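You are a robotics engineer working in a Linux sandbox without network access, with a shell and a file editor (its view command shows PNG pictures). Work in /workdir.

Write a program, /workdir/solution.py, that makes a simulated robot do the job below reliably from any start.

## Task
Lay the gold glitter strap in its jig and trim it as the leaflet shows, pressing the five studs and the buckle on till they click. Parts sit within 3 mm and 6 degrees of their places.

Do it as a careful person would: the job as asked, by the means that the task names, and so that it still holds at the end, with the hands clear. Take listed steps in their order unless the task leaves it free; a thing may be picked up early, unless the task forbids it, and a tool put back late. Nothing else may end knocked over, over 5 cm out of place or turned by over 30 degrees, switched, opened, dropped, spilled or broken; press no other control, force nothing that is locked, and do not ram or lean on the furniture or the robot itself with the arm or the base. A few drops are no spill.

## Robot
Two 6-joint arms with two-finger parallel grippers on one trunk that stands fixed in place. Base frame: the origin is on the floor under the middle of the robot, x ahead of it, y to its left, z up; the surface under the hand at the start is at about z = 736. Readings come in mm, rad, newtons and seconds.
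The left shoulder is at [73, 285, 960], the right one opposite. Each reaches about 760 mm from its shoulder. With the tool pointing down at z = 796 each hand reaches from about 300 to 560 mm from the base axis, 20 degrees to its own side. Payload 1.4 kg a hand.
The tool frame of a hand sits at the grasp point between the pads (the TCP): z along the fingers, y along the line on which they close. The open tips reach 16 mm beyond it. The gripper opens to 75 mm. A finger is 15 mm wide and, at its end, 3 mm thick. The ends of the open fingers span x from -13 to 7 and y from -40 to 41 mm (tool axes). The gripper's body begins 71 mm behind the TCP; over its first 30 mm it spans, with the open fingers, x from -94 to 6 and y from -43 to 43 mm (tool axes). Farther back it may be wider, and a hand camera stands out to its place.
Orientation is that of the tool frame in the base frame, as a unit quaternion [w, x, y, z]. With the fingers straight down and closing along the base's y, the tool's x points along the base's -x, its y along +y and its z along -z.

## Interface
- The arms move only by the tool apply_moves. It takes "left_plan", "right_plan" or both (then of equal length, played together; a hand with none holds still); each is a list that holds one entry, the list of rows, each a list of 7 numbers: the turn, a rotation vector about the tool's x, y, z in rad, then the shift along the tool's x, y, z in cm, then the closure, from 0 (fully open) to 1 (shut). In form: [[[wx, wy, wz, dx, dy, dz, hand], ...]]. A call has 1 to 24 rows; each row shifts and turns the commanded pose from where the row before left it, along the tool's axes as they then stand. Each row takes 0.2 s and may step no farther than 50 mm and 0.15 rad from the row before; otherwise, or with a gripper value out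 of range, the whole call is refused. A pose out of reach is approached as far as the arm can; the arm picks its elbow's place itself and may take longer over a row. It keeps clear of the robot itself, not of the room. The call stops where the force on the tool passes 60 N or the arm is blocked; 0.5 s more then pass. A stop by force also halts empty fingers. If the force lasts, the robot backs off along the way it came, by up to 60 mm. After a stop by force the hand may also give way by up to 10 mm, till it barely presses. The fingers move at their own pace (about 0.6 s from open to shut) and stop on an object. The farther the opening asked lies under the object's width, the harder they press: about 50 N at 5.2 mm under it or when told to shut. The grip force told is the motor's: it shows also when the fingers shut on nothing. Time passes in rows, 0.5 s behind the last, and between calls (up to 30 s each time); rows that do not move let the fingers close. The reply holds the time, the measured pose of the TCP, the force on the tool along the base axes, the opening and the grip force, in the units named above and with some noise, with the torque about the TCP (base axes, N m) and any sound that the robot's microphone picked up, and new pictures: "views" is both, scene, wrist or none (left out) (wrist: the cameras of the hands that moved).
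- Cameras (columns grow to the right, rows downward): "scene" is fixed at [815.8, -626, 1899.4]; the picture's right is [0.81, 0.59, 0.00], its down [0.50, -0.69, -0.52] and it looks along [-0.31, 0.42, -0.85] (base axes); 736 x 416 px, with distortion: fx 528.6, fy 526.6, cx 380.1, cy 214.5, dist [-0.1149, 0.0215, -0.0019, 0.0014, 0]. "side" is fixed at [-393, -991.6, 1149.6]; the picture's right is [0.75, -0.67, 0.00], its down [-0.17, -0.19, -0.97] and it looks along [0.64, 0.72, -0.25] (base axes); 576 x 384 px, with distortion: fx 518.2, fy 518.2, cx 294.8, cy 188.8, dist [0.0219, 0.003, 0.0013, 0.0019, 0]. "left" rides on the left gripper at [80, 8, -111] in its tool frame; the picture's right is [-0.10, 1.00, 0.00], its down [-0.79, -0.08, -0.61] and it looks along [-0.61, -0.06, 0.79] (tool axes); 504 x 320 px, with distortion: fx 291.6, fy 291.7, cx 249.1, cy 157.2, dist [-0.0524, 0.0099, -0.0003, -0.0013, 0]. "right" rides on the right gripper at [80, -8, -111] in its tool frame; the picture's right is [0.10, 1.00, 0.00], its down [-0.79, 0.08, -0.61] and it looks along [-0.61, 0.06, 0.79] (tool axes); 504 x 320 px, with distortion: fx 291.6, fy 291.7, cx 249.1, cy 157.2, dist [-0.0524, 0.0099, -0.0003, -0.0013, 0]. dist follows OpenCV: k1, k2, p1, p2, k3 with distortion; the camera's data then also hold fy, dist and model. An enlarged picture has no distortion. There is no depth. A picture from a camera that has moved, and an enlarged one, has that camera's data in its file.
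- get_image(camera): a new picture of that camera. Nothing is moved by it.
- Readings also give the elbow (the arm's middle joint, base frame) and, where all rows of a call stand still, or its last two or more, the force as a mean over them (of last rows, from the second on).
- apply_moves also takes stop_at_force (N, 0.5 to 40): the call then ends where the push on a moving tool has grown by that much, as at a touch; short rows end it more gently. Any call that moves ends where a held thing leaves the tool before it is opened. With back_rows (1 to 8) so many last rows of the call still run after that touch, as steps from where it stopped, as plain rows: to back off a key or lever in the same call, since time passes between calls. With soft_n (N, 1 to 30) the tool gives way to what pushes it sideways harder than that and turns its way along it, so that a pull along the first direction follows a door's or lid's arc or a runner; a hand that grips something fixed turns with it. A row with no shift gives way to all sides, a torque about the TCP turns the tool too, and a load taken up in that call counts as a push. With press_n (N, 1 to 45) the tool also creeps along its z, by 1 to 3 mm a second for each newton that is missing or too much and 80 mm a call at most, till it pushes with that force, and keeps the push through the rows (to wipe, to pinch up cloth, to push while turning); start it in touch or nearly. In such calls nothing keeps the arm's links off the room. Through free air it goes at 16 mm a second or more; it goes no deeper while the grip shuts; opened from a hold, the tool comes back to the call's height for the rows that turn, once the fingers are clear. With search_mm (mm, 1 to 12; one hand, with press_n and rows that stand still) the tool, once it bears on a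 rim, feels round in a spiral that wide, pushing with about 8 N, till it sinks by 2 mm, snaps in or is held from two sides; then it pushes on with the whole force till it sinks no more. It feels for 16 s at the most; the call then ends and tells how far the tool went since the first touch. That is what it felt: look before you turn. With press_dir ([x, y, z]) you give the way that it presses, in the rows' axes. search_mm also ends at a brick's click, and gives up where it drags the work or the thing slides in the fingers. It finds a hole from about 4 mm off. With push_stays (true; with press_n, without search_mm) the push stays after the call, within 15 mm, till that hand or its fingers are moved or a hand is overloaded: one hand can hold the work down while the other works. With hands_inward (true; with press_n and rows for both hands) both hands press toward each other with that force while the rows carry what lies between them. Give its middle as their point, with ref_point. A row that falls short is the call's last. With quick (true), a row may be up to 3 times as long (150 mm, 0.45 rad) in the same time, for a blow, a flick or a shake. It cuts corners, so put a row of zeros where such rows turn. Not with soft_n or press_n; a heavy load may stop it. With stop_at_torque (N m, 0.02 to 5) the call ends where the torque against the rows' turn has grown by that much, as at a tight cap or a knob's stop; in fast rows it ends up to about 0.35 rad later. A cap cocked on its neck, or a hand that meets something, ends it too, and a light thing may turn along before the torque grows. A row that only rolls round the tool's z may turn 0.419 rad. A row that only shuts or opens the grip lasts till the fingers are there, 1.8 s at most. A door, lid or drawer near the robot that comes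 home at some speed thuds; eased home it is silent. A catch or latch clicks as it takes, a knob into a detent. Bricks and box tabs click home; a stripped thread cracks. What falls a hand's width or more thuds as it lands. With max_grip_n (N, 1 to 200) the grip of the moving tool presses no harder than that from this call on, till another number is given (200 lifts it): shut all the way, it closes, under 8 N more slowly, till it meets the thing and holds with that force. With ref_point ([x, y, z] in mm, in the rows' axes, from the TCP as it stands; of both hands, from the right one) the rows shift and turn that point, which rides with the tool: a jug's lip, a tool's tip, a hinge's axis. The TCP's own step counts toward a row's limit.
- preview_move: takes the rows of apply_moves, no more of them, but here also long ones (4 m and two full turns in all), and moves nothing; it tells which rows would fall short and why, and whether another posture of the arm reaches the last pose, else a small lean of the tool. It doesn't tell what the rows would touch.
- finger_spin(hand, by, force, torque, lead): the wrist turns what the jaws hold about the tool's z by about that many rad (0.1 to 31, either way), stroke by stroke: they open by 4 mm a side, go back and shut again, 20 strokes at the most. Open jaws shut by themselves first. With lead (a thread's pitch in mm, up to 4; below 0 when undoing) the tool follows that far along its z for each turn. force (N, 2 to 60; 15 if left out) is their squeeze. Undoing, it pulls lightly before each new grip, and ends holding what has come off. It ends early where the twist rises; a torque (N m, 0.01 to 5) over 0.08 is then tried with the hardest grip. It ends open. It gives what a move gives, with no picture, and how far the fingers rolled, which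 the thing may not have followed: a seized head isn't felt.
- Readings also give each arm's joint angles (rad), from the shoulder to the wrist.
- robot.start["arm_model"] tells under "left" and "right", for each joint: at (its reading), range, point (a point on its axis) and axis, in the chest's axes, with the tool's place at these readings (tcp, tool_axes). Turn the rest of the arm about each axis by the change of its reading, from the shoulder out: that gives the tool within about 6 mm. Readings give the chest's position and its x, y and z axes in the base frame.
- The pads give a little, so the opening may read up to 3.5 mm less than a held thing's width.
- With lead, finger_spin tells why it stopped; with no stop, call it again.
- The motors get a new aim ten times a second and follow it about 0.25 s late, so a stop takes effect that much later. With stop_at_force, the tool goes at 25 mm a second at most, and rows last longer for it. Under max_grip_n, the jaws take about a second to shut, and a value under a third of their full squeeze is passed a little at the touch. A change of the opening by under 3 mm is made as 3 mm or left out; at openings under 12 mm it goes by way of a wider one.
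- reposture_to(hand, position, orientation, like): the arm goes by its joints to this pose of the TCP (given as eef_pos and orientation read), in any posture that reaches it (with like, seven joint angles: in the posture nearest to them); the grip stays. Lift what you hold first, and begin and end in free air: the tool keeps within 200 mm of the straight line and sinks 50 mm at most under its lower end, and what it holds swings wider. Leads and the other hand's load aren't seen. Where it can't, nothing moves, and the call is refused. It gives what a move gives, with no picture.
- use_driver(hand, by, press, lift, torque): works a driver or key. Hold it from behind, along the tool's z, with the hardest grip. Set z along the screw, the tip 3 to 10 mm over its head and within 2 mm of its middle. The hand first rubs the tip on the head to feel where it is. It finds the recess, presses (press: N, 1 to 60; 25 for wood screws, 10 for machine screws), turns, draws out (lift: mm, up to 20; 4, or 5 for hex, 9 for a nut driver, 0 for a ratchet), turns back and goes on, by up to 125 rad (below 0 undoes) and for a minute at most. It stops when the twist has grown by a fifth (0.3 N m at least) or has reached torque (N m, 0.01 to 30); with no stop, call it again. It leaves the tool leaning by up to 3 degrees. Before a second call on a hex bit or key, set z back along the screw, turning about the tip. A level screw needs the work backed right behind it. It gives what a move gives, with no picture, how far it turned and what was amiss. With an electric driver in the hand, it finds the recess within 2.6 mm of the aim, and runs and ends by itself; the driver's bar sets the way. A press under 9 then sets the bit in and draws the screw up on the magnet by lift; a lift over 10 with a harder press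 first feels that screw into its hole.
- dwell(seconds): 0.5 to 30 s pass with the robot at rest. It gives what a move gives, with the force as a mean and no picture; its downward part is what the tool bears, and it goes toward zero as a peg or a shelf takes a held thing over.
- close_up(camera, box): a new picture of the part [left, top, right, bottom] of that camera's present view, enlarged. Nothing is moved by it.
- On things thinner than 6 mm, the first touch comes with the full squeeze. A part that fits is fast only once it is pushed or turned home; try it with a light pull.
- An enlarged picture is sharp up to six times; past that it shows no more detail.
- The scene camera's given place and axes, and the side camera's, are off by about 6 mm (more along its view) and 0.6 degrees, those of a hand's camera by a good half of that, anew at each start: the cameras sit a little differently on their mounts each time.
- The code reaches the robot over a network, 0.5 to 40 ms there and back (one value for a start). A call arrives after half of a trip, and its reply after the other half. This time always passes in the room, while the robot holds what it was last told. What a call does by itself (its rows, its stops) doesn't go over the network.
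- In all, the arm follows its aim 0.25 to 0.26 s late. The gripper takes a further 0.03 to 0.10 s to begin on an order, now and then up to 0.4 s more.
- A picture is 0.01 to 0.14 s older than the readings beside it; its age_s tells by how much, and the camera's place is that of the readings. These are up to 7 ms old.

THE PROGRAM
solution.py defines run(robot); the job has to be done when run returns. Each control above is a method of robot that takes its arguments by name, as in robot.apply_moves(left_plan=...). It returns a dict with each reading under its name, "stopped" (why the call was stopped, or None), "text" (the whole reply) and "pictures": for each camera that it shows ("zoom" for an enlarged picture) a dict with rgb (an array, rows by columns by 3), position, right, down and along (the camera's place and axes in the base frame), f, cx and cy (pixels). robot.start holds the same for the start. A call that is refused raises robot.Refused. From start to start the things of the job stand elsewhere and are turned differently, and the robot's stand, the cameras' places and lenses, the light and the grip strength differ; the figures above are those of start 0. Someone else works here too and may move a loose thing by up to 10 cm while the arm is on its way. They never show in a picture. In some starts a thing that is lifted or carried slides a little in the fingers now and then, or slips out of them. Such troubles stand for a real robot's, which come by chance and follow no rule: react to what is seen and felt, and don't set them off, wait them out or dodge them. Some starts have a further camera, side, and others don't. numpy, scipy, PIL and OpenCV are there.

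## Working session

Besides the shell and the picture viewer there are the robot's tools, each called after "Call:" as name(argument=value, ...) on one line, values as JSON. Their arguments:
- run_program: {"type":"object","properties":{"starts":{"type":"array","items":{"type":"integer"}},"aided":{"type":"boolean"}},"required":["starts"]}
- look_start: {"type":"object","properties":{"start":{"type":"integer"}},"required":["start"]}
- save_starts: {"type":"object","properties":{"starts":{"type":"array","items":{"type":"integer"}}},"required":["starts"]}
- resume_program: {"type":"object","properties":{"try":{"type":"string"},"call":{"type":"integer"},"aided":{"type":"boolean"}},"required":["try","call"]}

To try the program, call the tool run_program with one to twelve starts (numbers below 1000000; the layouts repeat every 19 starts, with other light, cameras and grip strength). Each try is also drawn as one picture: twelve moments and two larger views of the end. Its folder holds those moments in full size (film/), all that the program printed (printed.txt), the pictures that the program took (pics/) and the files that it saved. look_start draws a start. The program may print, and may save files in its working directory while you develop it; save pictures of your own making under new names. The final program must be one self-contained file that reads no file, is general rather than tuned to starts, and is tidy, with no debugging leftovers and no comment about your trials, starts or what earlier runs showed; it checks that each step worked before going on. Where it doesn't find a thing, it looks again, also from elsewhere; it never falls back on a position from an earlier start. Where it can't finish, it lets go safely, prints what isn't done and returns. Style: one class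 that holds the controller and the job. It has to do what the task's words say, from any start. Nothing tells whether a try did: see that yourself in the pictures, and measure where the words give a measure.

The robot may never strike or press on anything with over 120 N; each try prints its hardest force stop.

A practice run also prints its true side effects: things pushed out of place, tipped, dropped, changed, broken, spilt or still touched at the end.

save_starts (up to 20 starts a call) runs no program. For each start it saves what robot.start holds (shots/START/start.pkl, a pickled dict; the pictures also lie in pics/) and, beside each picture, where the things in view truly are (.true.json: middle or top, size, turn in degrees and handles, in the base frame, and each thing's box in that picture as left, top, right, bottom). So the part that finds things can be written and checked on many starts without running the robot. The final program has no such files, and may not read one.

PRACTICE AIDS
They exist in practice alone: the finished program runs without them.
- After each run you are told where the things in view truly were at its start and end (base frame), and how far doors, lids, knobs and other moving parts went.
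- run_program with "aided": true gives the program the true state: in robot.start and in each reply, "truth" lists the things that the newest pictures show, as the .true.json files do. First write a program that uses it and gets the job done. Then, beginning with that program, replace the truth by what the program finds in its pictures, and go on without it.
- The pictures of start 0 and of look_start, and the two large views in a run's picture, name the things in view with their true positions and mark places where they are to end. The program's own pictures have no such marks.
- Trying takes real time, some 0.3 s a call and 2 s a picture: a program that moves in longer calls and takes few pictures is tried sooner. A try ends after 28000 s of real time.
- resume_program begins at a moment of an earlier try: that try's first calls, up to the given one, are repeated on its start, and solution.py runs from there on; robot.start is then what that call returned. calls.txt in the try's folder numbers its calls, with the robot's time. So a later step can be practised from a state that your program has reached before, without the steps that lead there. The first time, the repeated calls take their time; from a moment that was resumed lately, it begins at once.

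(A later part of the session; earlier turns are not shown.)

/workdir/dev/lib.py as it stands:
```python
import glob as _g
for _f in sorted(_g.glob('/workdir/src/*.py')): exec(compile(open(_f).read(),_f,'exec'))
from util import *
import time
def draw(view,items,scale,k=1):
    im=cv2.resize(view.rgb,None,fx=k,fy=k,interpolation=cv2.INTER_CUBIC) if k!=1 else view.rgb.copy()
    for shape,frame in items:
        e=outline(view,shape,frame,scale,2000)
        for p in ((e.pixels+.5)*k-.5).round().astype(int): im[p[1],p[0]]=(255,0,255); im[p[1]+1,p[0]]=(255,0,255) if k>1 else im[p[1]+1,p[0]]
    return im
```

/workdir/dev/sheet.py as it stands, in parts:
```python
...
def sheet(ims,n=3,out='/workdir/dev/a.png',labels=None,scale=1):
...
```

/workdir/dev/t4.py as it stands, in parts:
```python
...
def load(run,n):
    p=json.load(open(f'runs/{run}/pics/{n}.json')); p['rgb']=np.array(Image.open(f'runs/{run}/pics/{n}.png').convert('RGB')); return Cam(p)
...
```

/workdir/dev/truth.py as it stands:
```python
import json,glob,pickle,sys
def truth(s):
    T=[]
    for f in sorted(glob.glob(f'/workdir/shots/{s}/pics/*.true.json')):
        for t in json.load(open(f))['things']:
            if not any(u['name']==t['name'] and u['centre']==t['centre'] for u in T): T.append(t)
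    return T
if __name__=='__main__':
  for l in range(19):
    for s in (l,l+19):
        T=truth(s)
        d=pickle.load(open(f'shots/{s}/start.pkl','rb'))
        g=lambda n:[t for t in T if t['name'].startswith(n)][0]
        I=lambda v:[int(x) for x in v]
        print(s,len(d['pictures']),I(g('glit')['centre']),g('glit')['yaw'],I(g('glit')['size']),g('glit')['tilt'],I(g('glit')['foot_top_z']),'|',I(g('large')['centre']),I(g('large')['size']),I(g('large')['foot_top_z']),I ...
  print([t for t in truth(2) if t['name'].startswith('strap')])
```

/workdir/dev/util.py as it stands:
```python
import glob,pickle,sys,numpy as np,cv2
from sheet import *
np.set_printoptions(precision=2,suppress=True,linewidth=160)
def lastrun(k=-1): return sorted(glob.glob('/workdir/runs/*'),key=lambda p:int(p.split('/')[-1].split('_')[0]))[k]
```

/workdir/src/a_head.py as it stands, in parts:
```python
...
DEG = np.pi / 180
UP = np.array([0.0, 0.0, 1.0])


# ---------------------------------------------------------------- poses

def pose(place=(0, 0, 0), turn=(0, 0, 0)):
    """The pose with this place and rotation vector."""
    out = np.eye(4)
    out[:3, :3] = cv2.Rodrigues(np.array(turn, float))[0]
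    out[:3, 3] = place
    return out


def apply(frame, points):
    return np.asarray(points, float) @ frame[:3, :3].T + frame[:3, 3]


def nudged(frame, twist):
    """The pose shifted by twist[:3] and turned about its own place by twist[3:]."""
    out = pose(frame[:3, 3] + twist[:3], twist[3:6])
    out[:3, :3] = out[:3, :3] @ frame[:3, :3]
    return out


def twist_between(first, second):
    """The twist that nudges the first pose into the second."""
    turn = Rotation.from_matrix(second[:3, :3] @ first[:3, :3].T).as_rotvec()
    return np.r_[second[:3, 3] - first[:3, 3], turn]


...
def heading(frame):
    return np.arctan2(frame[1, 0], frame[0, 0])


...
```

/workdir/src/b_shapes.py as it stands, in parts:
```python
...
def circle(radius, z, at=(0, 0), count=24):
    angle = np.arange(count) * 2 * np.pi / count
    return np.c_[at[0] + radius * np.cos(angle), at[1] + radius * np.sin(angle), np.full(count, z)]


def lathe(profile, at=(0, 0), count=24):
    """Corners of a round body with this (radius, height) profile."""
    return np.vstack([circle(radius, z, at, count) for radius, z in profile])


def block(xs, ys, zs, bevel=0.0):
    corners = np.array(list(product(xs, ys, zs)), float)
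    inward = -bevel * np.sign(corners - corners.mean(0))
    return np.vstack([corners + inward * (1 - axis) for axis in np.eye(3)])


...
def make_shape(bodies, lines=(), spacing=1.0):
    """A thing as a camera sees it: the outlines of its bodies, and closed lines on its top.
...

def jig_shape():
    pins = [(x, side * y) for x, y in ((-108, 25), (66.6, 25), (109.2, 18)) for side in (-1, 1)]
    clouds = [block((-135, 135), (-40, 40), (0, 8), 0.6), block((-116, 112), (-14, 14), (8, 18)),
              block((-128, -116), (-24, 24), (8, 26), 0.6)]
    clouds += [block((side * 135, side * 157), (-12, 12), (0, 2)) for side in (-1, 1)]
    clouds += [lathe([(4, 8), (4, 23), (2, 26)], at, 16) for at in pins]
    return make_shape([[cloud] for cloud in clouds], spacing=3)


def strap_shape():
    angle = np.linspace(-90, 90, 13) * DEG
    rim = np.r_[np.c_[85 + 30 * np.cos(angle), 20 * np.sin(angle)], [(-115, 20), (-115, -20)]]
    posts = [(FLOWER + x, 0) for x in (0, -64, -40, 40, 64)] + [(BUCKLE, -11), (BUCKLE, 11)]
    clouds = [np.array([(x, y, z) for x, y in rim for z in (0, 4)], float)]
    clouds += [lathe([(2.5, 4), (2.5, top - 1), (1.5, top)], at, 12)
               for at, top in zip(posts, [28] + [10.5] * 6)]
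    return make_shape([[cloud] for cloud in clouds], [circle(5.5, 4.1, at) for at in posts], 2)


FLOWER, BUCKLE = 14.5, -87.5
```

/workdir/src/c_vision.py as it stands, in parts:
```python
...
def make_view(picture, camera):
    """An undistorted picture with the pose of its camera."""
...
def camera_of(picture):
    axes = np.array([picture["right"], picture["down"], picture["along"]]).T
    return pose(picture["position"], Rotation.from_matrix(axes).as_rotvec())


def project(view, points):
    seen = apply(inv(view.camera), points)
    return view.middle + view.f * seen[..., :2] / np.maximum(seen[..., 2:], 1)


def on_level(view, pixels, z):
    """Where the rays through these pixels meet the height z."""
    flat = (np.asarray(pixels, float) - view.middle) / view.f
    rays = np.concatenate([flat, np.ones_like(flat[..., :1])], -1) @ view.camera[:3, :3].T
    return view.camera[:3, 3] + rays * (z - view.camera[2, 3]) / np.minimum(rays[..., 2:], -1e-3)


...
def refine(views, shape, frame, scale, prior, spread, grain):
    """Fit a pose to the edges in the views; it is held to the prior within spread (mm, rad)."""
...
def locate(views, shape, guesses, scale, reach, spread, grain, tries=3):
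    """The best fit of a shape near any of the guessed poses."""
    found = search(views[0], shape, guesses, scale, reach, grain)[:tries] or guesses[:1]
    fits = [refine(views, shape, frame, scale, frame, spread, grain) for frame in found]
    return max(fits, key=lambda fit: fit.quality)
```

View /workdir/dev/a.png

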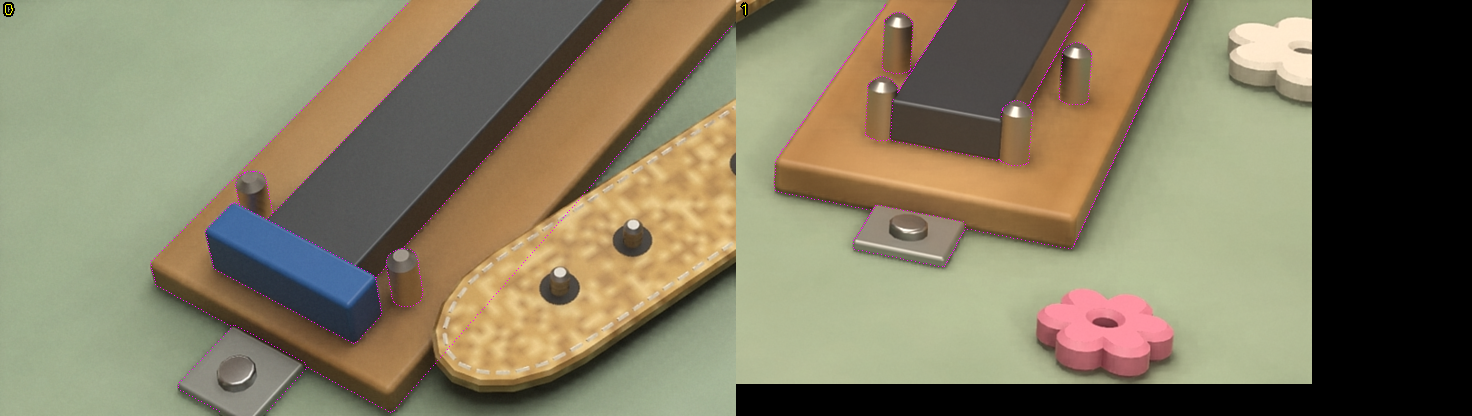

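```bash
cd /workdir; python3 - <<'E'
p='src/b_shapes.py'; s=open(p).read()
s=s[:s.index('def jig_shape')]+'''def jig_shape():
    """The jig: origin under its middle, x from the blue stop toward the strap's round end."""
    pins = [(x, side * y) for x, y in ((-108, 25), (66, 25), (109, 18.1)) for side in (-1, 1)]
    clouds = [block((-135, 135), (-40, 40), (0, 10), 1.1), block((-116, 111.7), (-14.6, 14.6), (10, BED)),
              block((-128, -116), (-24, 24), (10, 26), 1.0)]
    clouds += [block((side * 135, side * 156.5), (-11.8, 11.8), (0, 2.3)) for side in (-1, 1)]
    clouds += [lathe([(4, 10), (4, 24), (2, 26)], at, 16) for at in pins]
    return make_shape([[cloud] for cloud in clouds], spacing=2)


def strap_shape():
    """The strap with its posts and their dark washers: origin under its middle."""
    angle = np.linspace(-90, 90, 11) * DEG
    rim = np.r_[np.c_[85 + 30 * np.cos(angle), 20 * np.sin(angle)], [(-115, 20), (-115, -20)]]
    clouds = [np.array([(x * (1 - inset / 115), y * (1 - inset / 20), z)
                        for x, y in rim for z, inset in ((0, 0), (3.3, 0), (STRAP_TOP, 0.9))])]
    clouds += [lathe([(2.5, STRAP_TOP), (2.5, top - 1), (1.5, top)], at, 12)
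               for at, top in zip(POSTS, [TALL_TOP] + [SHORT_TOP] * 6)]
    washers = [circle(5.1, STRAP_TOP + 0.1, at) for at in POSTS]
    return make_shape([[cloud] for cloud in clouds], washers, 1.5)


def ring_shape(radius):
    petal = 0.355 * radius
    profile = [(petal, 0), (petal, 6.5), (petal - 1.5, 8)]
    petals = [lathe(profile, at[:2], 20) for at in circle(0.65 * radius, 0, count=6)]
    return make_shape([petals + [lathe([(0.6 * radius, 0), (0.6 * radius, 8)])]],
                      [circle(4.7, 8)])


def stud_shape(head):
    return make_shape([[lathe([(7.5, 0), (7.5, 8)], count=36)], [lathe(head)]], spacing=0.7)


def buckle_shape():
    rim = [lathe([(6, 0), (6, 6.8), (4.8, 8)], at, 16) for at in product((-11, 11), (-17, 17))]
    slot = np.array([(5.1, -18, 8), (12.4, -18, 8), (12.4, 18, 8), (5.1, 18, 8)])
    holes = [circle(3.9, 8, (0, y)) for y in (-11, 11)]
    return make_shape([[np.vstack(rim)]], holes + [slot, slot * (-1, 1, 1)])


def finger_clouds(gap, levels=FINGER):
    """The two fingers at this opening, as convex slices in the tool frame."""
    return [np.array([(x, side * (gap / 2 + y), z) for z, back, thick in pair
                      for x in (back, FINGER_FRONT) for y in (0, thick)])
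            for side in (-1, 1) for pair in zip(levels, levels[1:])]


'''
open(p,'w').write(s)
p='src/a_head.py'; s=open(p).read()
s=s.replace('''UP = np.array([0.0, 0.0, 1.0])
''','''UP = np.array([0.0, 0.0, 1.0])

# The work at its nominal size; one measured factor scales all of it.
BED = 22.0                                       # top of the jig's bed
STRAP_TOP, SHORT_TOP, TALL_TOP = 4.5, 11.5, 27.5  # top of the strap, its short posts, its tall post
POSTS = np.array([(14, 0), (-26, 0), (54, 0), (-50, 0), (78, 0), (-88, -11), (-88, 11)], float)

# The robot. Joints: swing, shoulder, elbow, wrist pitch, wrist sway, roll.
JOINT_LOW = np.array([-1.6, -1.5, 0.3, -1.5, -1.2, -2.0])
JOINT_HIGH = np.array([1.6, 2.0, 2.9, 1.48, 1.2, 2.0])
UPPER_ARM, FOREARM, FOREARM_RISE = 264.0, np.hypot(245, 60), np.arctan2(60, 245)
WRIST_DROP, WRIST_IN_TOOL = 74.0, np.array([-44.0, 0.0, -166.3])
FINGERS_DOWN = np.diag([-1.0, 1.0, -1.0])
FINGER_FRONT = 7.0
FINGER = ((16, -8, 2.6), (-5, -23, 7), (-35, -55, 17), (-58, -94, 30), (-72, -94, 30))  # z, back, thickness
''')
open(p,'w').write(s)
E
cat > src/d_arm.py <<'E'
# ---------------------------------------------------------------- the arms

def arm_chain(side, joints):
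    """Shoulder, elbow and wrist pitch joint, and the tool's pose, at these joint angles."""
    swing, shoulder, elbow, pitch, sway, roll = joints
    frame, places = pose((60, side * 300, 960), swing * UP) @ pose((20, 0, 0), (0, shoulder, 0)), []
    for step in (pose((0, 0, UPPER_ARM), (0, elbow - FOREARM_RISE, 0)),
                 pose((0, 0, FOREARM), (0, pitch + FOREARM_RISE - np.pi, 0)),
                 pose((0, 0, -WRIST_DROP), (sway, 0, 0)) @ pose(turn=roll * UP)):
        places.append(frame[:3, 3])
        frame = frame @ step
    frame[:3, :3] = frame[:3, :3] @ FINGERS_DOWN
    return np.array(places), frame @ pose(-WRIST_IN_TOOL)


def tool_at(side, joints):
    return arm_chain(side, joints)[1]


def joints_at(side, tools):
    """The joint angles for one tool pose or many; out of reach, the elbow is straight."""
    wrist = tools[..., :3, :3] @ WRIST_IN_TOOL + tools[..., :3, 3] - (60, side * 300, 960)
    swing = np.arctan2(wrist[..., 1], wrist[..., 0])
    turn = Rotation.from_rotvec(-swing[..., None] * UP) * Rotation.from_matrix(tools[..., :3, :3] @ FINGERS_DOWN)
    dip, sway, roll = turn.as_euler("YXZ").T
    out = np.hypot(wrist[..., 0], wrist[..., 1]) - 20 + WRIST_DROP * np.sin(dip)
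    up = wrist[..., 2] + WRIST_DROP * np.cos(dip)
    bend = np.arccos(np.clip((out ** 2 + up ** 2 - UPPER_ARM ** 2 - FOREARM ** 2) / (2 * UPPER_ARM * FOREARM), -1, 1))
    shoulder = np.arctan2(out, up) - np.arctan2(FOREARM * np.sin(bend), UPPER_ARM + FOREARM * np.cos(bend))
    elbow = bend + FOREARM_RISE
    return np.stack([swing, shoulder, elbow, dip + np.pi - shoulder - elbow, sway, roll], -1)


def jacobian(side, joints):
    """The tool's twist for a unit turn of each joint, as columns."""
    here = tool_at(side, joints)
    return np.array([twist_between(here, tool_at(side, joints + step)) for step in 1e-4 * np.eye(6)]).T * 1e4


E
cat > dev/t6.py <<'E'
from lib import *
from truth import truth
from kin import quat
J=jig_shape()
def und(p):
    K=np.array([[p['f'],0,p['cx']],[0,p['fy'],p['cy']],[0,0,1.]]); K2=K.copy(); K2[1,1]=p['f']
    return make_view({**p,'rgb':cv2.undistort(p['rgb'],K,np.array(p['dist']),None,K2)},camera_of(p))
M={'left':[],'right':[]}; out={}
for s in range(38):
    d=pickle.load(open(f'shots/{s}/start.pkl','rb'))
    for h in M:
        m=d['arm_model'][h]; T=pose(np.array(m['tcp'])+[0,0,960]); T[:3,:3]=np.array(m['tool_axes']).T
        M[h].append(twist_between(np.eye(4),inv(T)@camera_of(d['pictures'][h])))
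        if s==3: q=joints_at(1 if h=='left' else -1,T); print(q,m['at'],twist_between(T,tool_at(1 if h=='left' else -1,q)))
    v=und(d['pictures']['scene']); rgb=v.rgb.astype(float)
    lab,n=ndimage.label((rgb[...,2]>1.5*rgb[...,0])&(rgb[...,2]>1.15*rgb[...,1])&(rgb[...,2]>50))
    best=None;t0=time.time();nc=0
    for i in range(1,n+1):
        yx=np.argwhere(lab==i)
        if not 20<len(yx)<900: continue
        p=on_level(v,yx.mean(0)[::-1],760)
        if not(200<p[0]<750 and abs(p[1])<500): continue
        nc+=1
        c=v.camera[:3,3]
        G=[pose(c+(p-c)*k,a*DEG*UP)@pose((122,0,-22)) for a in range(0,360,2) for k in (.95,1,1.05)]
        f=locate([v],J,G,1,6,[40]*3+[.01,.01,.1],2.5,4)
        if best is None or f.quality>best.quality: best=f
    if best is None: print(s,'none'); continue
    T=truth(s); z=[t for t in T if 'large' in t['name']][0]['foot_top_z'][0]; c=v.camera[:3,3]; F=best.frame; k=(z-c[2])/(F[2,3]-c[2]); F[:3,3]=c+(F[:3,3]-c)*k
    F=pose(F[:3,3],heading(F)*UP); lf=[t for t in T if 'leaflet' in t['name']]
    if best.quality>out.get(s%19,(0,0))[1]: out[s%19]=(F,best.quality,T,k,lf)
for h in M: print(h,np.mean(M[h],0).round(4).tolist(),np.std(M[h],0).round(4).tolist())
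P=[];S=[]
for s in sorted(out):
    F,q,T,k,lf=out[s]
    print(s,round(q,2),F[:3,3].round(),round(heading(F)/DEG),round(k*230),T[0]['size'][0],*([apply(inv(F),lf[0]['centre']).round(),round(lf[0]['yaw']-heading(F)/DEG),lf[0]['size']] if lf else []))
    P+=[apply(inv(F),t['centre']) for t in T if 'strap' not in t['name']]; S.append(apply(inv(F),T[0]['centre']))
print(np.min(P,0),np.max(P,0),np.min(S,0),np.max(S,0))
pickle.dump({s:out[s][0] for s in out},open('dev/jigs.pkl','wb'))
E
python3 dev/t6.py
```

```text
[-0.88  0.52  1.21  1.41 -0.    0.88] [0.88471, 0.52238, 0.0, 1.20794, 1.40621, 1.56696, 0.87965] [-0. -0.  0. -0.  0.  0.]
[-0.92  0.04  1.69  1.41 -0.01  0.92] [-0.92328, 0.03822, 0.0, 1.68529, 1.4118, 1.58005, -0.91682] [ 0.    0.   -0.01 -0.    0.   -0.  ]
11 none
15 none
16 none
left [80.6119, 7.5987, -111.3001, -0.4963, -0.5475, 1.6017] [0.1684, 0.1119, 0.1451, 0.001, 0.0009, 0.001]
right [80.4588, -8.752, -110.7847, -0.5333, -0.4839, 1.4155] [0.1085, 0.1034, 0.1168, 0.001, 0.0008, 0.0009]
0 0.43 [495. -80. 735.] -98 242 243.0
1 0.46 [531. 194. 748.] -100 237 236.0
2 0.43 [494.  96. 746.] -93 229 226.0 [-109.  211.  127.] 1 [402.0, 184.0, 254.0]
3 0.41 [ 475. -119.  744.] -96 217 217.0
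4 0.42 [446.  35. 741.] -101 237 237.0 [ 15. 242. 132.] -3 [415.0, 190.0, 262.0]
5 0.42 [506. -63. 742.] -85 235 236.0
6 0.47 [ 471. -102.  737.] -99 230 230.0 [ 52. 249. 132.] -2 [418.0, 192.0, 264.0]
7 0.45 [447.  47. 739.] -95 219 218.0
8 0.44 [348. -21. 748.] -96 227 227.0 [-22. 265. 139.] -3 [440.0, 202.0, 278.0]
9 0.46 [446. 187. 740.] -82 224 224.0 [-55. 227. 138.] 3 [438.0, 201.0, 277.0]
10 0.43 [366.  37. 743.] -84 241 236.0 [  6. 251. 139.] -8 [442.0, 203.0, 279.0]
11 0.43 [380. -21. 744.] -89 232 230.0 [ 31. 272. 142.] 1 [450.0, 207.0, 285.0]
12 0.43 [489.  98. 731.] -79 217 217.0 [-59. 266. 127.] -4 [404.0, 185.0, 255.0]
13 0.46 [393. -31. 743.] -86 215 213.0 [ 43. 245. 130.] -8 [411.0, 189.0, 260.0]
14 0.46 [509.   3. 730.] -97 214 213.0
15 0.21 [ 678. -250.  735.] 34 217 248.0 [199. 508. 125.] -88 [395.0, 181.0, 250.0]
16 0.41 [479. -89. 738.] -94 213 213.0 [-54. 218. 130.] 3 [413.0, 189.0, 261.0]
17 0.45 [493. 112. 736.] -90 236 231.0 [-80. 233. 143.] 2 [451.0, 207.0, 285.0]
18 0.45 [390.  24. 730.] -77 226 226.0 [-57. 230. 140.] -1 [443.0, 203.0, 280.0]
[-194.16 -180.51    3.  ] [397.34 456.41   8.  ] [-334.11 -159.87   13.  ] [ 96.87 479.42  31.  ]
```

```bash
cd /workdir
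cat > dev/base2.py <<'E'
import pickle
np.set_printoptions(precision=2,suppress=True,linewidth=160)
class X:
    def __init__(s,robot):
        s.r=robot; s.last=robot.start; s.log=[]; s.side={'left':1,'right':-1}; s.aim={}; s.mount={}; s.g={'left':0,'right':0}
        for h in s.side:
            m=robot.start['arm_model'][h]; T=pose(np.array(m['tcp'])+[0,0,960],Rotation.from_matrix(np.array(m['tool_axes']).T).as_rotvec())
            s.aim[h]=T; s.mount[h]=inv(T)@camera_of(robot.start['pictures'][h])
    def tool(s,h): return pose(s.last[h+'_eef_pos'],Rotation.from_quat(np.roll(s.last[h+'_orientation'],-1)).as_rotvec())
    def q(s,h): return joints_at(s.side[h],s.tool(h))
    def qa(s,h): return joints_at(s.side[h],s.aim[h])
    def send(s,h,path,tag='',**kw):
        rows=[]
        for q in path:
            T=tool_at(s.side[h],q); t=twist_between(np.eye(4),inv(s.aim[h])@T); s.aim[h]=T
            rows.append([*map(float,t[3:]),*map(float,t[:3]/10),s.g[h]])
        for i in range(0,len(rows),24): s.last=s.r.apply_moves(**{h+'_plan':[rows[i:i+24]]},**kw)
        if s.last['stopped']: print(tag,s.last['stopped'])
        s.log.append(dict(tag=tag,h=h,qa=s.qa(h),q=s.q(h),r={k:v for k,v in s.last.items() if k not in('pictures','truth')}))
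    def go(s,h,q,tag='go'):
        q0=s.qa(h); n=int(np.ceil(max(np.abs(q-q0).sum()/.14,np.abs(q-q0)[:4].sum()/.08,1)))
        s.send(h,np.linspace(q0,q,n+1)[1:],tag)
    def look(s,h,P,k,tag=''):
        c=apply(inv(s.tool(h)@s.mount[h]),P); n=c[:2]/c[2]; r2=n@n; u,v=n*(1-.0524*r2+.0099*r2*r2)*291.6+(249.1,157.2)
        w,hh=504/k,320/k; u=np.clip(u,w/2,504-w/2); v=np.clip(v,hh/2,320-hh/2)
        p=s.r.close_up(camera=h,box=[int(b) for b in (u-w/2,v-hh/2,u+w/2,v+hh/2)])['pictures']['zoom']
        s.log[-1].setdefault('pics',[]).append((tag,p))
    def save(s): pickle.dump((s.log,s.mount,s.r.start.get('truth')),open('log.pkl','wb'))
def tool_pose(p,yaw,tilt,roll=0):
    T=pose(p,yaw*UP)@pose(turn=(0,-tilt,0))@pose(turn=roll*UP); T[:3,:3]=T[:3,:3]@FINGERS_DOWN; return T
E
cat > dev/e4.py <<'E'
def run(robot):
    x=X(robot); T=robot.start['truth']
    key=int(T[1]['centre'][0]); lay={581:6,304:4,577:12}[key]
    J=pickle.load(open('/workdir/dev/jigs.pkl','rb'))[lay]
    rng=np.random.default_rng(1)
    try:
        for h,sd in x.side.items(): x.go(h,joints_at(sd,tool_pose([200,540*sd,980],sd*1.0,0)))
        for h,sd in x.side.items():
            home=joints_at(sd,tool_pose([330,230*sd,900],-sd*.25,0)); x.go(h,home)
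            for y in (-37,37): x.look(h,apply(x.tool(h),[7,y,8]),6,'tip')
            n=0
            while n<14:
                c=apply(J,[rng.uniform(-40,40),0,20]); az=np.arctan2(c[1]-300*sd,c[0]-60)
                R=tool_pose([0,0,0],az+rng.uniform(-.3,.3),rng.uniform(-.3,.5),rng.uniform(-1.8,1.8) if n%2 else rng.uniform(-.7,.7))
                R[:3,3]=c-apply(R@x.mount[h],np.array([0,-.3,1])*rng.uniform(190,290))
                q=joints_at(sd,R)
                if R[2,3]<815 or R[0,3]>J[0,3]+40 or (q<JOINT_LOW+.1).any() or (q>JOINT_HIGH-.05).any(): continue
                if n: x.go(h,(x.qa(h)+q)/2-[0,.15,0,0,0,0])
                x.go(h,q,'cal'); n+=1
                for e in (-105,95): x.look(h,apply(J,[e,0,15]),2.2,'jig')
            x.go(h,home)
            if h=='right' or lay==6:
                q0=joints_at(sd,tool_pose([470,200*sd,840],-sd*.25,.25)); x.go(h,q0)
                for k in list(range(1,9))+list(range(7,-9,-1))+list(range(-7,1)): x.send(h,[q0+k*.005*np.array([1,1,-1,1,1,1])]*3,'ramp')
                for rep in range(4):
                    x.go(h,q0+rng.normal(size=6)*.04); x.go(h,q0,'before')
                    amp=np.array([.012,.02,-.025,.02,.02,.02])
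                    x.send(h,[q0+amp*a*(-1)**i for i,a in enumerate(np.linspace(1.3,.3,11)) for _ in range(2)]+[q0]*2,'dither')
            x.go(h,joints_at(sd,tool_pose([200,540*sd,980],sd*1.0,0)))
    finally: x.save()
E
cat src/[a-d]*.py dev/base2.py dev/e4.py > solution.py
```

```text
(no output)
```

Call:
run_program(starts=[6,4,12], aided=true)

```text
start 6: the program ran to its end; ended at 323 s after 217 calls; force stops 0; side effects: none; picture: runs/007_start6/film.png
truly, at the start (base frame, mm): glitter strap middle [568.0, 204.0, 753.0], turned 71.0 degrees; large petal ring middle [581.0, -10.0, 741.0], turned -144.0 degrees; small petal ring middle [349.0, -292.0, 741.0], turned -11.0 degrees; yellow bead stud middle [482.0, -359.0, 743.0], turned -4.0 degrees; teal jewel stud middle [540.0, -129.0, 743.0], turned -122.0 degrees; teal jewel stud middle [353.0, 25.0, 743.0], turned -81.0 degrees; red jewel stud middle [313.0, -367.0, 743.0], turned -27.0 degrees; red jewel stud middle [550.0, -258.0, 743.0], turned -102.0 degrees; trim buckle middle [556.0, -199.0, 741.0], turned -165.0 degrees; strap leaflet middle [708.0, -194.0, 869.0], turned -101.0 degrees
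truly, at the end (base frame, mm): glitter strap middle [568.0, 204.0, 753.0], turned 71.0 degrees; large petal ring middle [581.0, -10.0, 741.0], turned -144.0 degrees; small petal ring middle [349.0, -292.0, 741.0], turned -11.0 degrees; yellow bead stud middle [482.0, -359.0, 743.0], turned -4.0 degrees; teal jewel stud middle [540.0, -129.0, 743.0], turned -122.0 degrees; teal jewel stud middle [353.0, 25.0, 743.0], turned -81.0 degrees; red jewel stud middle [313.0, -367.0, 743.0], turned -27.0 degrees; red jewel stud middle [550.0, -258.0, 743.0], turned -102.0 degrees; trim buckle middle [556.0, -199.0, 741.0], turned -165.0 degrees

start 4: the program ran to its end; ended at 248 s after 172 calls; force stops 0; side effects: none; picture: runs/007_start4/film.png
truly, at the start (base frame, mm): glitter strap middle [438.0, 354.0, 756.0], turned -145.0 degrees; large petal ring middle [304.0, -239.0, 746.0], turned 162.0 degrees; small petal ring middle [327.0, -178.0, 746.0], turned -168.0 degrees; yellow bead stud middle [516.0, -98.0, 748.0], turned 180.0 degrees; teal jewel stud middle [449.0, -235.0, 748.0], turned 131.0 degrees; teal jewel stud middle [281.0, -87.0, 748.0], turned 23.0 degrees; red jewel stud middle [390.0, -223.0, 748.0], turned 31.0 degrees; red jewel stud middle [606.0, -328.0, 748.0], turned -168.0 degrees; trim buckle middle [512.0, -283.0, 746.0], turned -164.0 degrees; strap leaflet middle [680.0, -28.0, 873.0], turned -104.0 degrees
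truly, at the end (base frame, mm): glitter strap middle [438.0, 354.0, 756.0], turned -145.0 degrees; large petal ring middle [304.0, -239.0, 746.0], turned 162.0 degrees; small petal ring middle [327.0, -178.0, 746.0], turned -168.0 degrees; yellow bead stud middle [516.0, -98.0, 748.0], turned 180.0 degrees; teal jewel stud middle [449.0, -235.0, 748.0], turned 131.0 degrees; teal jewel stud middle [281.0, -87.0, 748.0], turned 23.0 degrees; red jewel stud middle [390.0, -223.0, 748.0], turned 31.0 degrees; red jewel stud middle [606.0, -328.0, 748.0], turned -168.0 degrees; trim buckle middle [512.0, -283.0, 746.0], turned -164.0 degrees

start 12: the program ran to its end; ended at 239 s after 172 calls; force stops 0; side effects: none; picture: runs/007_start12/film.png
truly, at the start (base frame, mm): glitter strap middle [423.0, -14.0, 744.0], turned -67.0 degrees; large petal ring middle [577.0, 30.0, 734.0], turned -129.0 degrees; small petal ring middle [554.0, -155.0, 734.0], turned 150.0 degrees; yellow bead stud middle [594.0, -62.0, 737.0], turned -154.0 degrees; teal jewel stud middle [332.0, -14.0, 737.0], turned -127.0 degrees; teal jewel stud middle [337.0, -61.0, 737.0], turned 126.0 degrees; red jewel stud middle [434.0, 124.0, 737.0], turned 138.0 degrees; red jewel stud middle [449.0, 4.0, 737.0], turned -43.0 degrees; trim buckle middle [552.0, 175.0, 734.0], turned 83.0 degrees
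truly, at the end (base frame, mm): glitter strap middle [423.0, -14.0, 744.0], turned -67.0 degrees; large petal ring middle [577.0, 30.0, 734.0], turned -129.0 degrees; small petal ring middle [554.0, -155.0, 734.0], turned 150.0 degrees; yellow bead stud middle [594.0, -62.0, 737.0], turned -154.0 degrees; teal jewel stud middle [332.0, -14.0, 737.0], turned -127.0 degrees; teal jewel stud middle [337.0, -61.0, 737.0], turned 126.0 degrees; red jewel stud middle [434.0, 124.0, 737.0], turned 138.0 degrees; red jewel stud middle [449.0, 4.0, 737.0], turned -43.0 degrees; trim buckle middle [552.0, 175.0, 734.0], turned 83.0 degrees
```

```bash
cd /workdir; cat > dev/t7.py <<'E'
from lib import *
for s in (6,4,12):
    L,M,T=pickle.load(open(f'runs/007_start{s}/log.pkl','rb'))
    for h,sd in (('left',1),('right',-1)):
        E=[e for e in L if e['h']==h]
        d=np.array([e['qa']-e['q'] for e in E]); tau=np.array([jacobian(sd,e['q']).T@np.r_[np.array(e['r'].get(h+'_mean force',e['r'][h+'_ft_force']))/1000,e['r'][h+'_wrist_torque']] for e in E])
        big=np.array([e['tag'] in('go','cal') for e in E])
        print(s,h,'K',np.array([np.polyfit(d[:,i],tau[:,i],1)[0] for i in range(6)]).round(),'lag mrad 15/85%',np.percentile(d[big],15,0).round(3)*1000,np.percentile(d[big],85,0).round(3)*1000)
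        R=[e for e in E if e['tag']=='ramp']
        if R and s==6 and h=='right':
            q0=R[-1]['qa']
            for i in range(6): print(i,' '.join('%d'%round((e['q'][i]-q0[i])*1000) for e in R))
            print('c',' '.join('%d'%round((e['qa'][0]-q0[0])*1000) for e in R))
        for e in E:
            if e['tag']=='dither': print('   ',((e['q']-e['qa'])*1000).round(),twist_between(tool_at(sd,e['qa']),tool_at(sd,e['q']))[:3].round(1))
E
python3 dev/t7.py
cat > dev/t8.py <<'E'
from lib import *
J=jig_shape(); JP=pickle.load(open('dev/jigs.pkl','rb')); OUT={}; ims=[]
def cover(v,tool,gap=75,pad=0.025):
    for c in finger_clouds(gap)+[block((-94,6),(-75,75),(-85,-66))]:
        cv2.fillConvexPoly(v.cover,cv2.convexHull(project(v,apply(tool,c)).astype(np.int32)),1)
    k=int(v.f*pad)*2+1; v.cover=cv2.dilate(v.cover,np.ones((k,k),np.uint8))
for s in (6,4,12):
    L,M,T=pickle.load(open(f'runs/007_start{s}/log.pkl','rb')); sc=T[0]['size'][0]/230
    for h,sd in (('left',1),('right',-1)):
        O=[]
        for e in L:
            if e['h']!=h or e['tag']!='cal': continue
            V=[make_view(p,camera_of(p)) for t,p in e['pics']]; tool=V[1].camera@inv(M[h])
            for v in V: cover(v,tool)
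            G=[nudged(JP[s],[0,0,dz,a*DEG,b*DEG,y*DEG]) for dz in (-8,0,8,16) for y in (-6,-3,0,3,6) for a,b in [(0,0),(3,0),(-3,0),(0,3),(0,-3)]]
            f=max([locate(W,J,G,sc,30,[20]*3+[.1]*3,1.5,6) for W in (V,V[::-1])],key=lambda f:f.quality)
            f=refine(V,J,f.frame,sc,f.frame,[20]*3+[.1]*3,1.5)
            f=refine(V,J,f.frame,sc,f.frame,[20]*3+[.1]*3,.8)
            O.append((joints_at(sd,tool),inv(V[1].camera)@f.frame,f.quality,f.error,e['qa']))
            if len(O)==1: im=draw(V[0],[(J,f.frame)],sc); im[V[0].cover>0]//=2; ims.append(im)
        print(s,h,[round(float(o[2]),2) for o in O],np.median([o[3] for o in O],0)*[1,1,1,57,57,57]); OUT[s,h]=(O,M[h],JP[s])
pickle.dump(OUT,open('dev/fits.pkl','wb')); sheet(ims)
E
python3 dev/t8.py
```

```text
6 left K [-22.   4. -26.  33.  -6.  -4.] lag mrad 15/85% [ -5. -15. -20.  -5.  -7.  -7.] [ 6. 16.  8. 12.  5.  5.]
    [-0.  3.  8. -5.  0. -0.] [-1.7  0.5 -3. ]
    [ 3.  3.  7. -4.  0. -1.] [-1.3  1.5 -2.9]
    [  2.  -2.   7. -11.  -0.  -1.] [ 0.9  0.6 -0.6]
    [ 2.  5.  3. -7. -1. -0.] [ 0.1  0.6 -2.6]
6 right K [-24.  13. -62.  31.  -3.  -3.] lag mrad 15/85% [ -5. -18. -10.  -4.  -5.  -7.] [ 4. 11. 10. 10.  3.  9.]
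0 8 10 13 15 19 25 30 36 35 31 30 27 21 17 8 5 -1 -4 -10 -17 -18 -25 -32 -34 -32 -29 -27 -23 -17 -11 -8 -5
1 -4 -3 7 15 20 22 30 33 33 32 32 32 31 29 24 22 16 10 1 -4 -6 -13 -23 -25 -26 -26 -26 -23 -23 -18 -8 -9
2 2 4 -11 -21 -31 -30 -39 -42 -41 -40 -33 -32 -20 -22 -15 -12 -8 -4 7 14 16 24 34 35 37 36 24 21 19 16 2 2
3 3 2 14 22 32 33 39 44 38 36 27 27 15 15 9 3 1 -2 -9 -18 -19 -25 -36 -38 -38 -38 -28 -24 -16 -13 -1 2
4 -1 6 9 17 22 26 31 37 35 35 28 22 22 11 11 3 2 -7 -9 -16 -26 -25 -28 -39 -35 -33 -30 -24 -21 -17 -9 -2
5 -7 0 7 14 20 23 28 36 34 33 26 24 18 15 9 7 -3 -5 -10 -19 -25 -27 -28 -35 -36 -34 -34 -32 -24 -22 -14 -6
c 5 10 15 20 25 30 35 40 35 30 25 20 15 10 5 0 -5 -10 -15 -20 -25 -30 -35 -40 -35 -30 -25 -20 -15 -10 -5 0
    [ 2.  4.  4. -6.  1. -2.] [-0.4  1.  -2.5]
    [ 1.  1. -0. -6.  4. -0.] [ 1.1  1.3 -0.1]
    [ 1.  4. -1. -0.  1.  1.] [-0.3  0.6 -1.5]
    [-2.  4. -2.  0.  6.  0.] [ 0.  -0.1 -1.3]
4 left K [-22.  18. -80.  95.  -5.  -3.] lag mrad 15/85% [ -5. -13. -10.  -2.  -3.  -9.] [ 4. 11.  6.  9.  3.  6.]
4 right K [-11.   7. -77.  60.  -7.  -2.] lag mrad 15/85% [ -3. -19. -11.  -8.  -3.  -6.] [ 5. 12. 10.  6.  6.  7.]
    [ 1.  0.  0.  3.  1. -1.] [-1.   0.5 -0.2]
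    [ 1.  1. -7.  9. -1. -2.] [-0.1  0.2  1. ]
    [ 3. -5.  3.  3.  0. -4.] [-1.5  1.   1. ]
    [-0.  5. -1.  3.  2.  0.] [-1.1  0.  -2. ]
12 left K [-31.   7. -47.  20.   3.  -6.] lag mrad 15/85% [ -7. -13. -11.  -4.  -4.  -6.] [ 1. 12.  6.  9.  6.  7.]
12 right K [-33.   6. -56.   9.  -4.  -2.] lag mrad 15/85% [ -2. -18.  -8.  -9.  -7.  -6.] [ 6. 12.  9.  6.  6.  9.]
    [-1.  2. -1.  3. -0.  2.] [-0.4 -0.8 -0.6]
    [-2.  0.  8. -1.  2.  2.] [-2.3 -1.1 -2.1]
    [-3.  2.  1. -0.  4.  1.] [-0.5 -0.8 -1.1]
    [-3.  0. -1.  2.  2.  1.] [ 0. -1.  0.]
6 left [0.7, 0.63, 0.4, 0.59, 0.72, 0.61, 0.63, 0.56, 0.63, 0.62, 0.49, 0.59, 0.6, 0.66] [0.2  0.17 0.29 0.17 0.26 0.12]
6 right [0.57, 0.58, 0.59, 0.57, 0.57, 0.57, 0.59, 0.6, 0.59, 0.56, 0.6, 0.57, 0.57, 0.62] [0.14 0.13 0.21 0.16 0.27 0.09]
4 left [0.61, 0.62, 0.58, 0.61, 0.69, 0.69, 0.68, 0.6, 0.64, 0.61, 0.62, 0.56, 0.74, 0.62] [0.18 0.24 0.38 0.2  0.28 0.1 ]
4 right [0.61, 0.55, 0.65, 0.63, 0.61, 0.67, 0.66, 0.58, 0.63, 0.65, 0.64, 0.61, 0.63, 0.54] [0.23 0.25 0.5  0.16 0.27 0.09]
12 left [0.58, 0.59, 0.51, 0.51, 0.62, 0.59, 0.6, 0.61, 0.6, 0.54, 0.46, 0.49, 0.59, 0.59] [0.23 0.25 0.61 0.23 0.29 0.12]
12 right [0.53, 0.57, 0.54, 0.58, 0.55, 0.53, 0.44, 0.57, 0.57, 0.69, 0.51, 0.55, 0.55, 0.52] [0.32 0.3  0.6  0.21 0.26 0.15]
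```

View /workdir/dev/a.png

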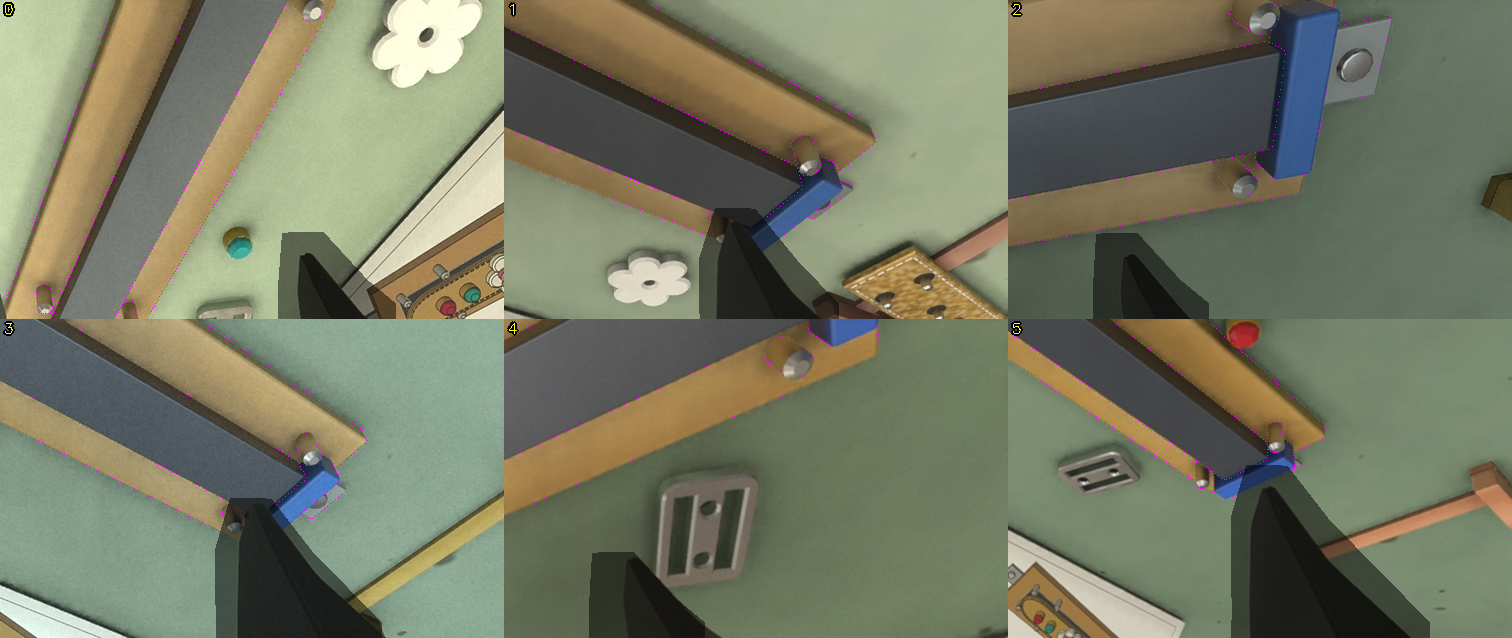

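```bash
cd /workdir; cat > dev/t9.py <<'E'
from lib import *
OUT=pickle.load(open('dev/fits.pkl','rb'))
def grav(sd,q):
    def U(q):
        P,T=arm_chain(sd,q); return 9.81e-3*(1.5*(P[0,2]+P[1,2])/2+1.0*(P[1,2]+P[2,2])/2+.45*P[2,2]+.4*apply(T,WRIST_IN_TOOL)[2]+.7*apply(T,[-44,0,-100])[2])
    return -np.array([U(q+e)-U(q-e) for e in np.eye(6)*1e-4])/2e-4
for key,(O,M,J0) in OUT.items():
    sd=1 if key[1]=='left' else -1
    O=[o for o in O if o[2]>.45 and o[3][:3].max()<1.]
    G=[grav(sd,o[0]) for o in O]
    for mode in ('off','off+flex','off+flex+sign','off+flex+lag'):
        def res(p,show=False):
            Jp=nudged(J0,[*p[:3],0,0,p[3]]); Mm=nudged(M,p[4:10]); r=[]
            for o,g in zip(O,G):
                q=o[0]+p[10:16]
                if 'flex' in mode: q=q+p[16:22]*g
                if 'sign' in mode: q=q+p[22:28]*np.tanh(g/.03)
                if 'lag' in mode: q=q+p[22:28]*np.tanh((o[4]-o[0])/.002)
                C=tool_at(sd,q)@Mm; r.append(twist_between(Jp,C@o[1]))
            r=np.array(r)
            if show: return r
            sg=np.array([np.hypot(o[3],[.3]*3+[.002]*3) for o in O])
            return np.r_[(r/sg).ravel(),p/np.r_[8,8,1,.02,[2.5]*3,[.005]*3,[.05]*6,[.01,.005,.005,.05,.05,.05],[.02]*6]]
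        p=least_squares(res,np.zeros(28),x_scale='jac').x; r=res(p,True)
        print(key,mode,'rms',r.std(0)*[1,1,1,57,57,57])
        if mode in('off','off+flex+sign'): print('      jig',p[:3].round(1),'mount',(p[4:10]*[1,1,1,57,57,57]).round(1),'off',(p[10:16]*57).round(1),*(['flex',p[16:22]*57,'b',p[22:]*57] if mode!='off' else []))
E
python3 dev/t9.py
```

```text
(6, 'left') off rms [0.92 1.1  0.66 0.23 0.24 0.2 ]
      jig [ 2.6  1.3 -1.5] mount [ 4.4 -3.1 -4.7  0.1  0.1  0.1] off [ 1.6  1.1 -0.7  3.1  0.4 -2.5]
(6, 'left') off+flex rms [0.91 1.09 0.59 0.21 0.25 0.2 ]
(6, 'left') off+flex+sign rms [0.9  1.08 0.59 0.2  0.24 0.2 ]
      jig [ 1.1  2.8 -0.5] mount [ 4.2 -3.  -3.2  0.1  0.1  0.1] off [ 1.6 -0.5 -1.1  2.6  0.5 -2.5] flex [-0.    0.07  0.25  0.06 -2.18  0.  ] b [-0.   -0.07 -0.17  0.42  0.1   0.  ]
(6, 'left') off+flex+lag rms [0.31 0.37 0.53 0.18 0.2  0.09]
(6, 'right') off rms [0.44 1.03 0.5  0.12 0.23 0.19]
      jig [-3.1 -7.9 -1.4] mount [-0.5  0.7 -1.2 -0.  -0.1 -0. ] off [ 0.9 -0.   0.6  1.  -2.6  2.6]
(6, 'right') off+flex rms [0.45 0.96 0.34 0.15 0.23 0.19]
(6, 'right') off+flex+sign rms [0.49 0.86 0.32 0.11 0.21 0.18]
      jig [-3.9 -8.6 -0. ] mount [-0.5  0.6  1.1  0.  -0.1 -0. ] off [ 0.9 -1.1  0.9  2.1 -2.5  2.6] flex [ 0.    0.08 -0.09  1.07 -4.47  0.  ] b [-0.   -0.18  0.15 -0.76  0.21  0.  ]
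(6, 'right') off+flex+lag rms [0.17 0.27 0.26 0.16 0.16 0.06]
(4, 'left') off rms [0.86 0.87 0.45 0.13 0.29 0.22]
      jig [-0.9 -2.1  0.2] mount [ 2.1 -3.9 -3.6 -0.1 -0.1  0.1] off [0.7 0.3 0.2 1.2 1.2 1.3]
(4, 'left') off+flex rms [0.69 0.65 0.41 0.15 0.28 0.21]
(4, 'left') off+flex+sign rms [0.67 0.62 0.41 0.16 0.28 0.2 ]
      jig [-2.4 -0.8 -0.2] mount [ 2.  -3.8 -0.3 -0.  -0.1  0.1] off [ 0.8 -0.9  1.7  1.3  1.2  1.2] flex [-0.    0.05 -0.22  0.36  0.01  0.  ] b [ 0.   -0.15  0.27 -0.    0.29  0.  ]
(4, 'left') off+flex+lag rms [0.59 0.64 0.51 0.14 0.24 0.09]
(4, 'right') off rms [0.54 1.01 0.5  0.11 0.2  0.14]
      jig [-5.2 -7.2 -0.3] mount [-4.4  1.7  0.5  0.2 -0.2 -0. ] off [-0.5 -0.2  1.2  0.5  0.5 -1.8]
(4, 'right') off+flex rms [0.57 0.95 0.47 0.12 0.21 0.14]
(4, 'right') off+flex+sign rms [0.56 0.96 0.48 0.12 0.21 0.14]
      jig [-4.5 -6.9  0. ] mount [-4.3  1.8  0.8  0.2 -0.2 -0. ] off [-0.5 -0.2  0.8  0.5  0.5 -1.8] flex [-0.    0.01 -0.01  0.35  0.04 -0.  ] b [-0.   -0.02  0.13  0.07 -0.09  0.  ]
(4, 'right') off+flex+lag rms [0.22 0.59 0.3  0.11 0.18 0.07]
(12, 'left') off rms [1.51 1.25 1.57 0.33 0.52 0.26]
      jig [18.4 -8.9 -2.4] mount [-7.6 -5.9 -6.9 -0.3  0.8  0.2] off [ 0.6  1.   0.4 -5.4 -0.9 -1.4]
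(12, 'left') off+flex rms [1.32 0.94 1.21 0.24 0.57 0.26]
(12, 'left') off+flex+sign rms [1.29 0.91 1.19 0.24 0.54 0.25]
      jig [ 8.3 -3.9  0. ] mount [-6.9 -5.2  3.9 -0.3  0.6  0.1] off [ 0.6 -5.5  4.3 -3.7 -0.9 -1.4] flex [ 0.    0.35 -0.28  1.58  0.23  0.  ] b [-0.   -0.88  0.68 -1.23  0.38  0.  ]
(12, 'left') off+flex+lag rms [0.68 0.78 1.28 0.29 0.51 0.24]
(12, 'right') off rms [1.09 1.52 1.56 0.35 0.25 0.23]
      jig [ 2.2  0.4 -1.4] mount [-2.2  0.3  3.1 -0.4  0.2  0. ] off [ 0.6 -0.   0.7 -2.1  0.8 -1.7]
(12, 'right') off+flex rms [0.92 1.31 1.18 0.4  0.27 0.23]
(12, 'right') off+flex+sign rms [0.92 1.31 1.18 0.4  0.27 0.23]
      jig [-0.7 -2.3  0.8] mount [-2.2  0.4  4.7 -0.3  0.2  0. ] off [ 0.6 -3.   0.1 -1.7  0.9 -1.7] flex [-0.    0.17  0.37 -0.36 -1.64 -0.  ] b [-0.   -0.48  0.01 -0.28 -0.01  0.  ]
(12, 'right') off+flex+lag rms [0.84 1.21 0.86 0.38 0.29 0.24]
```

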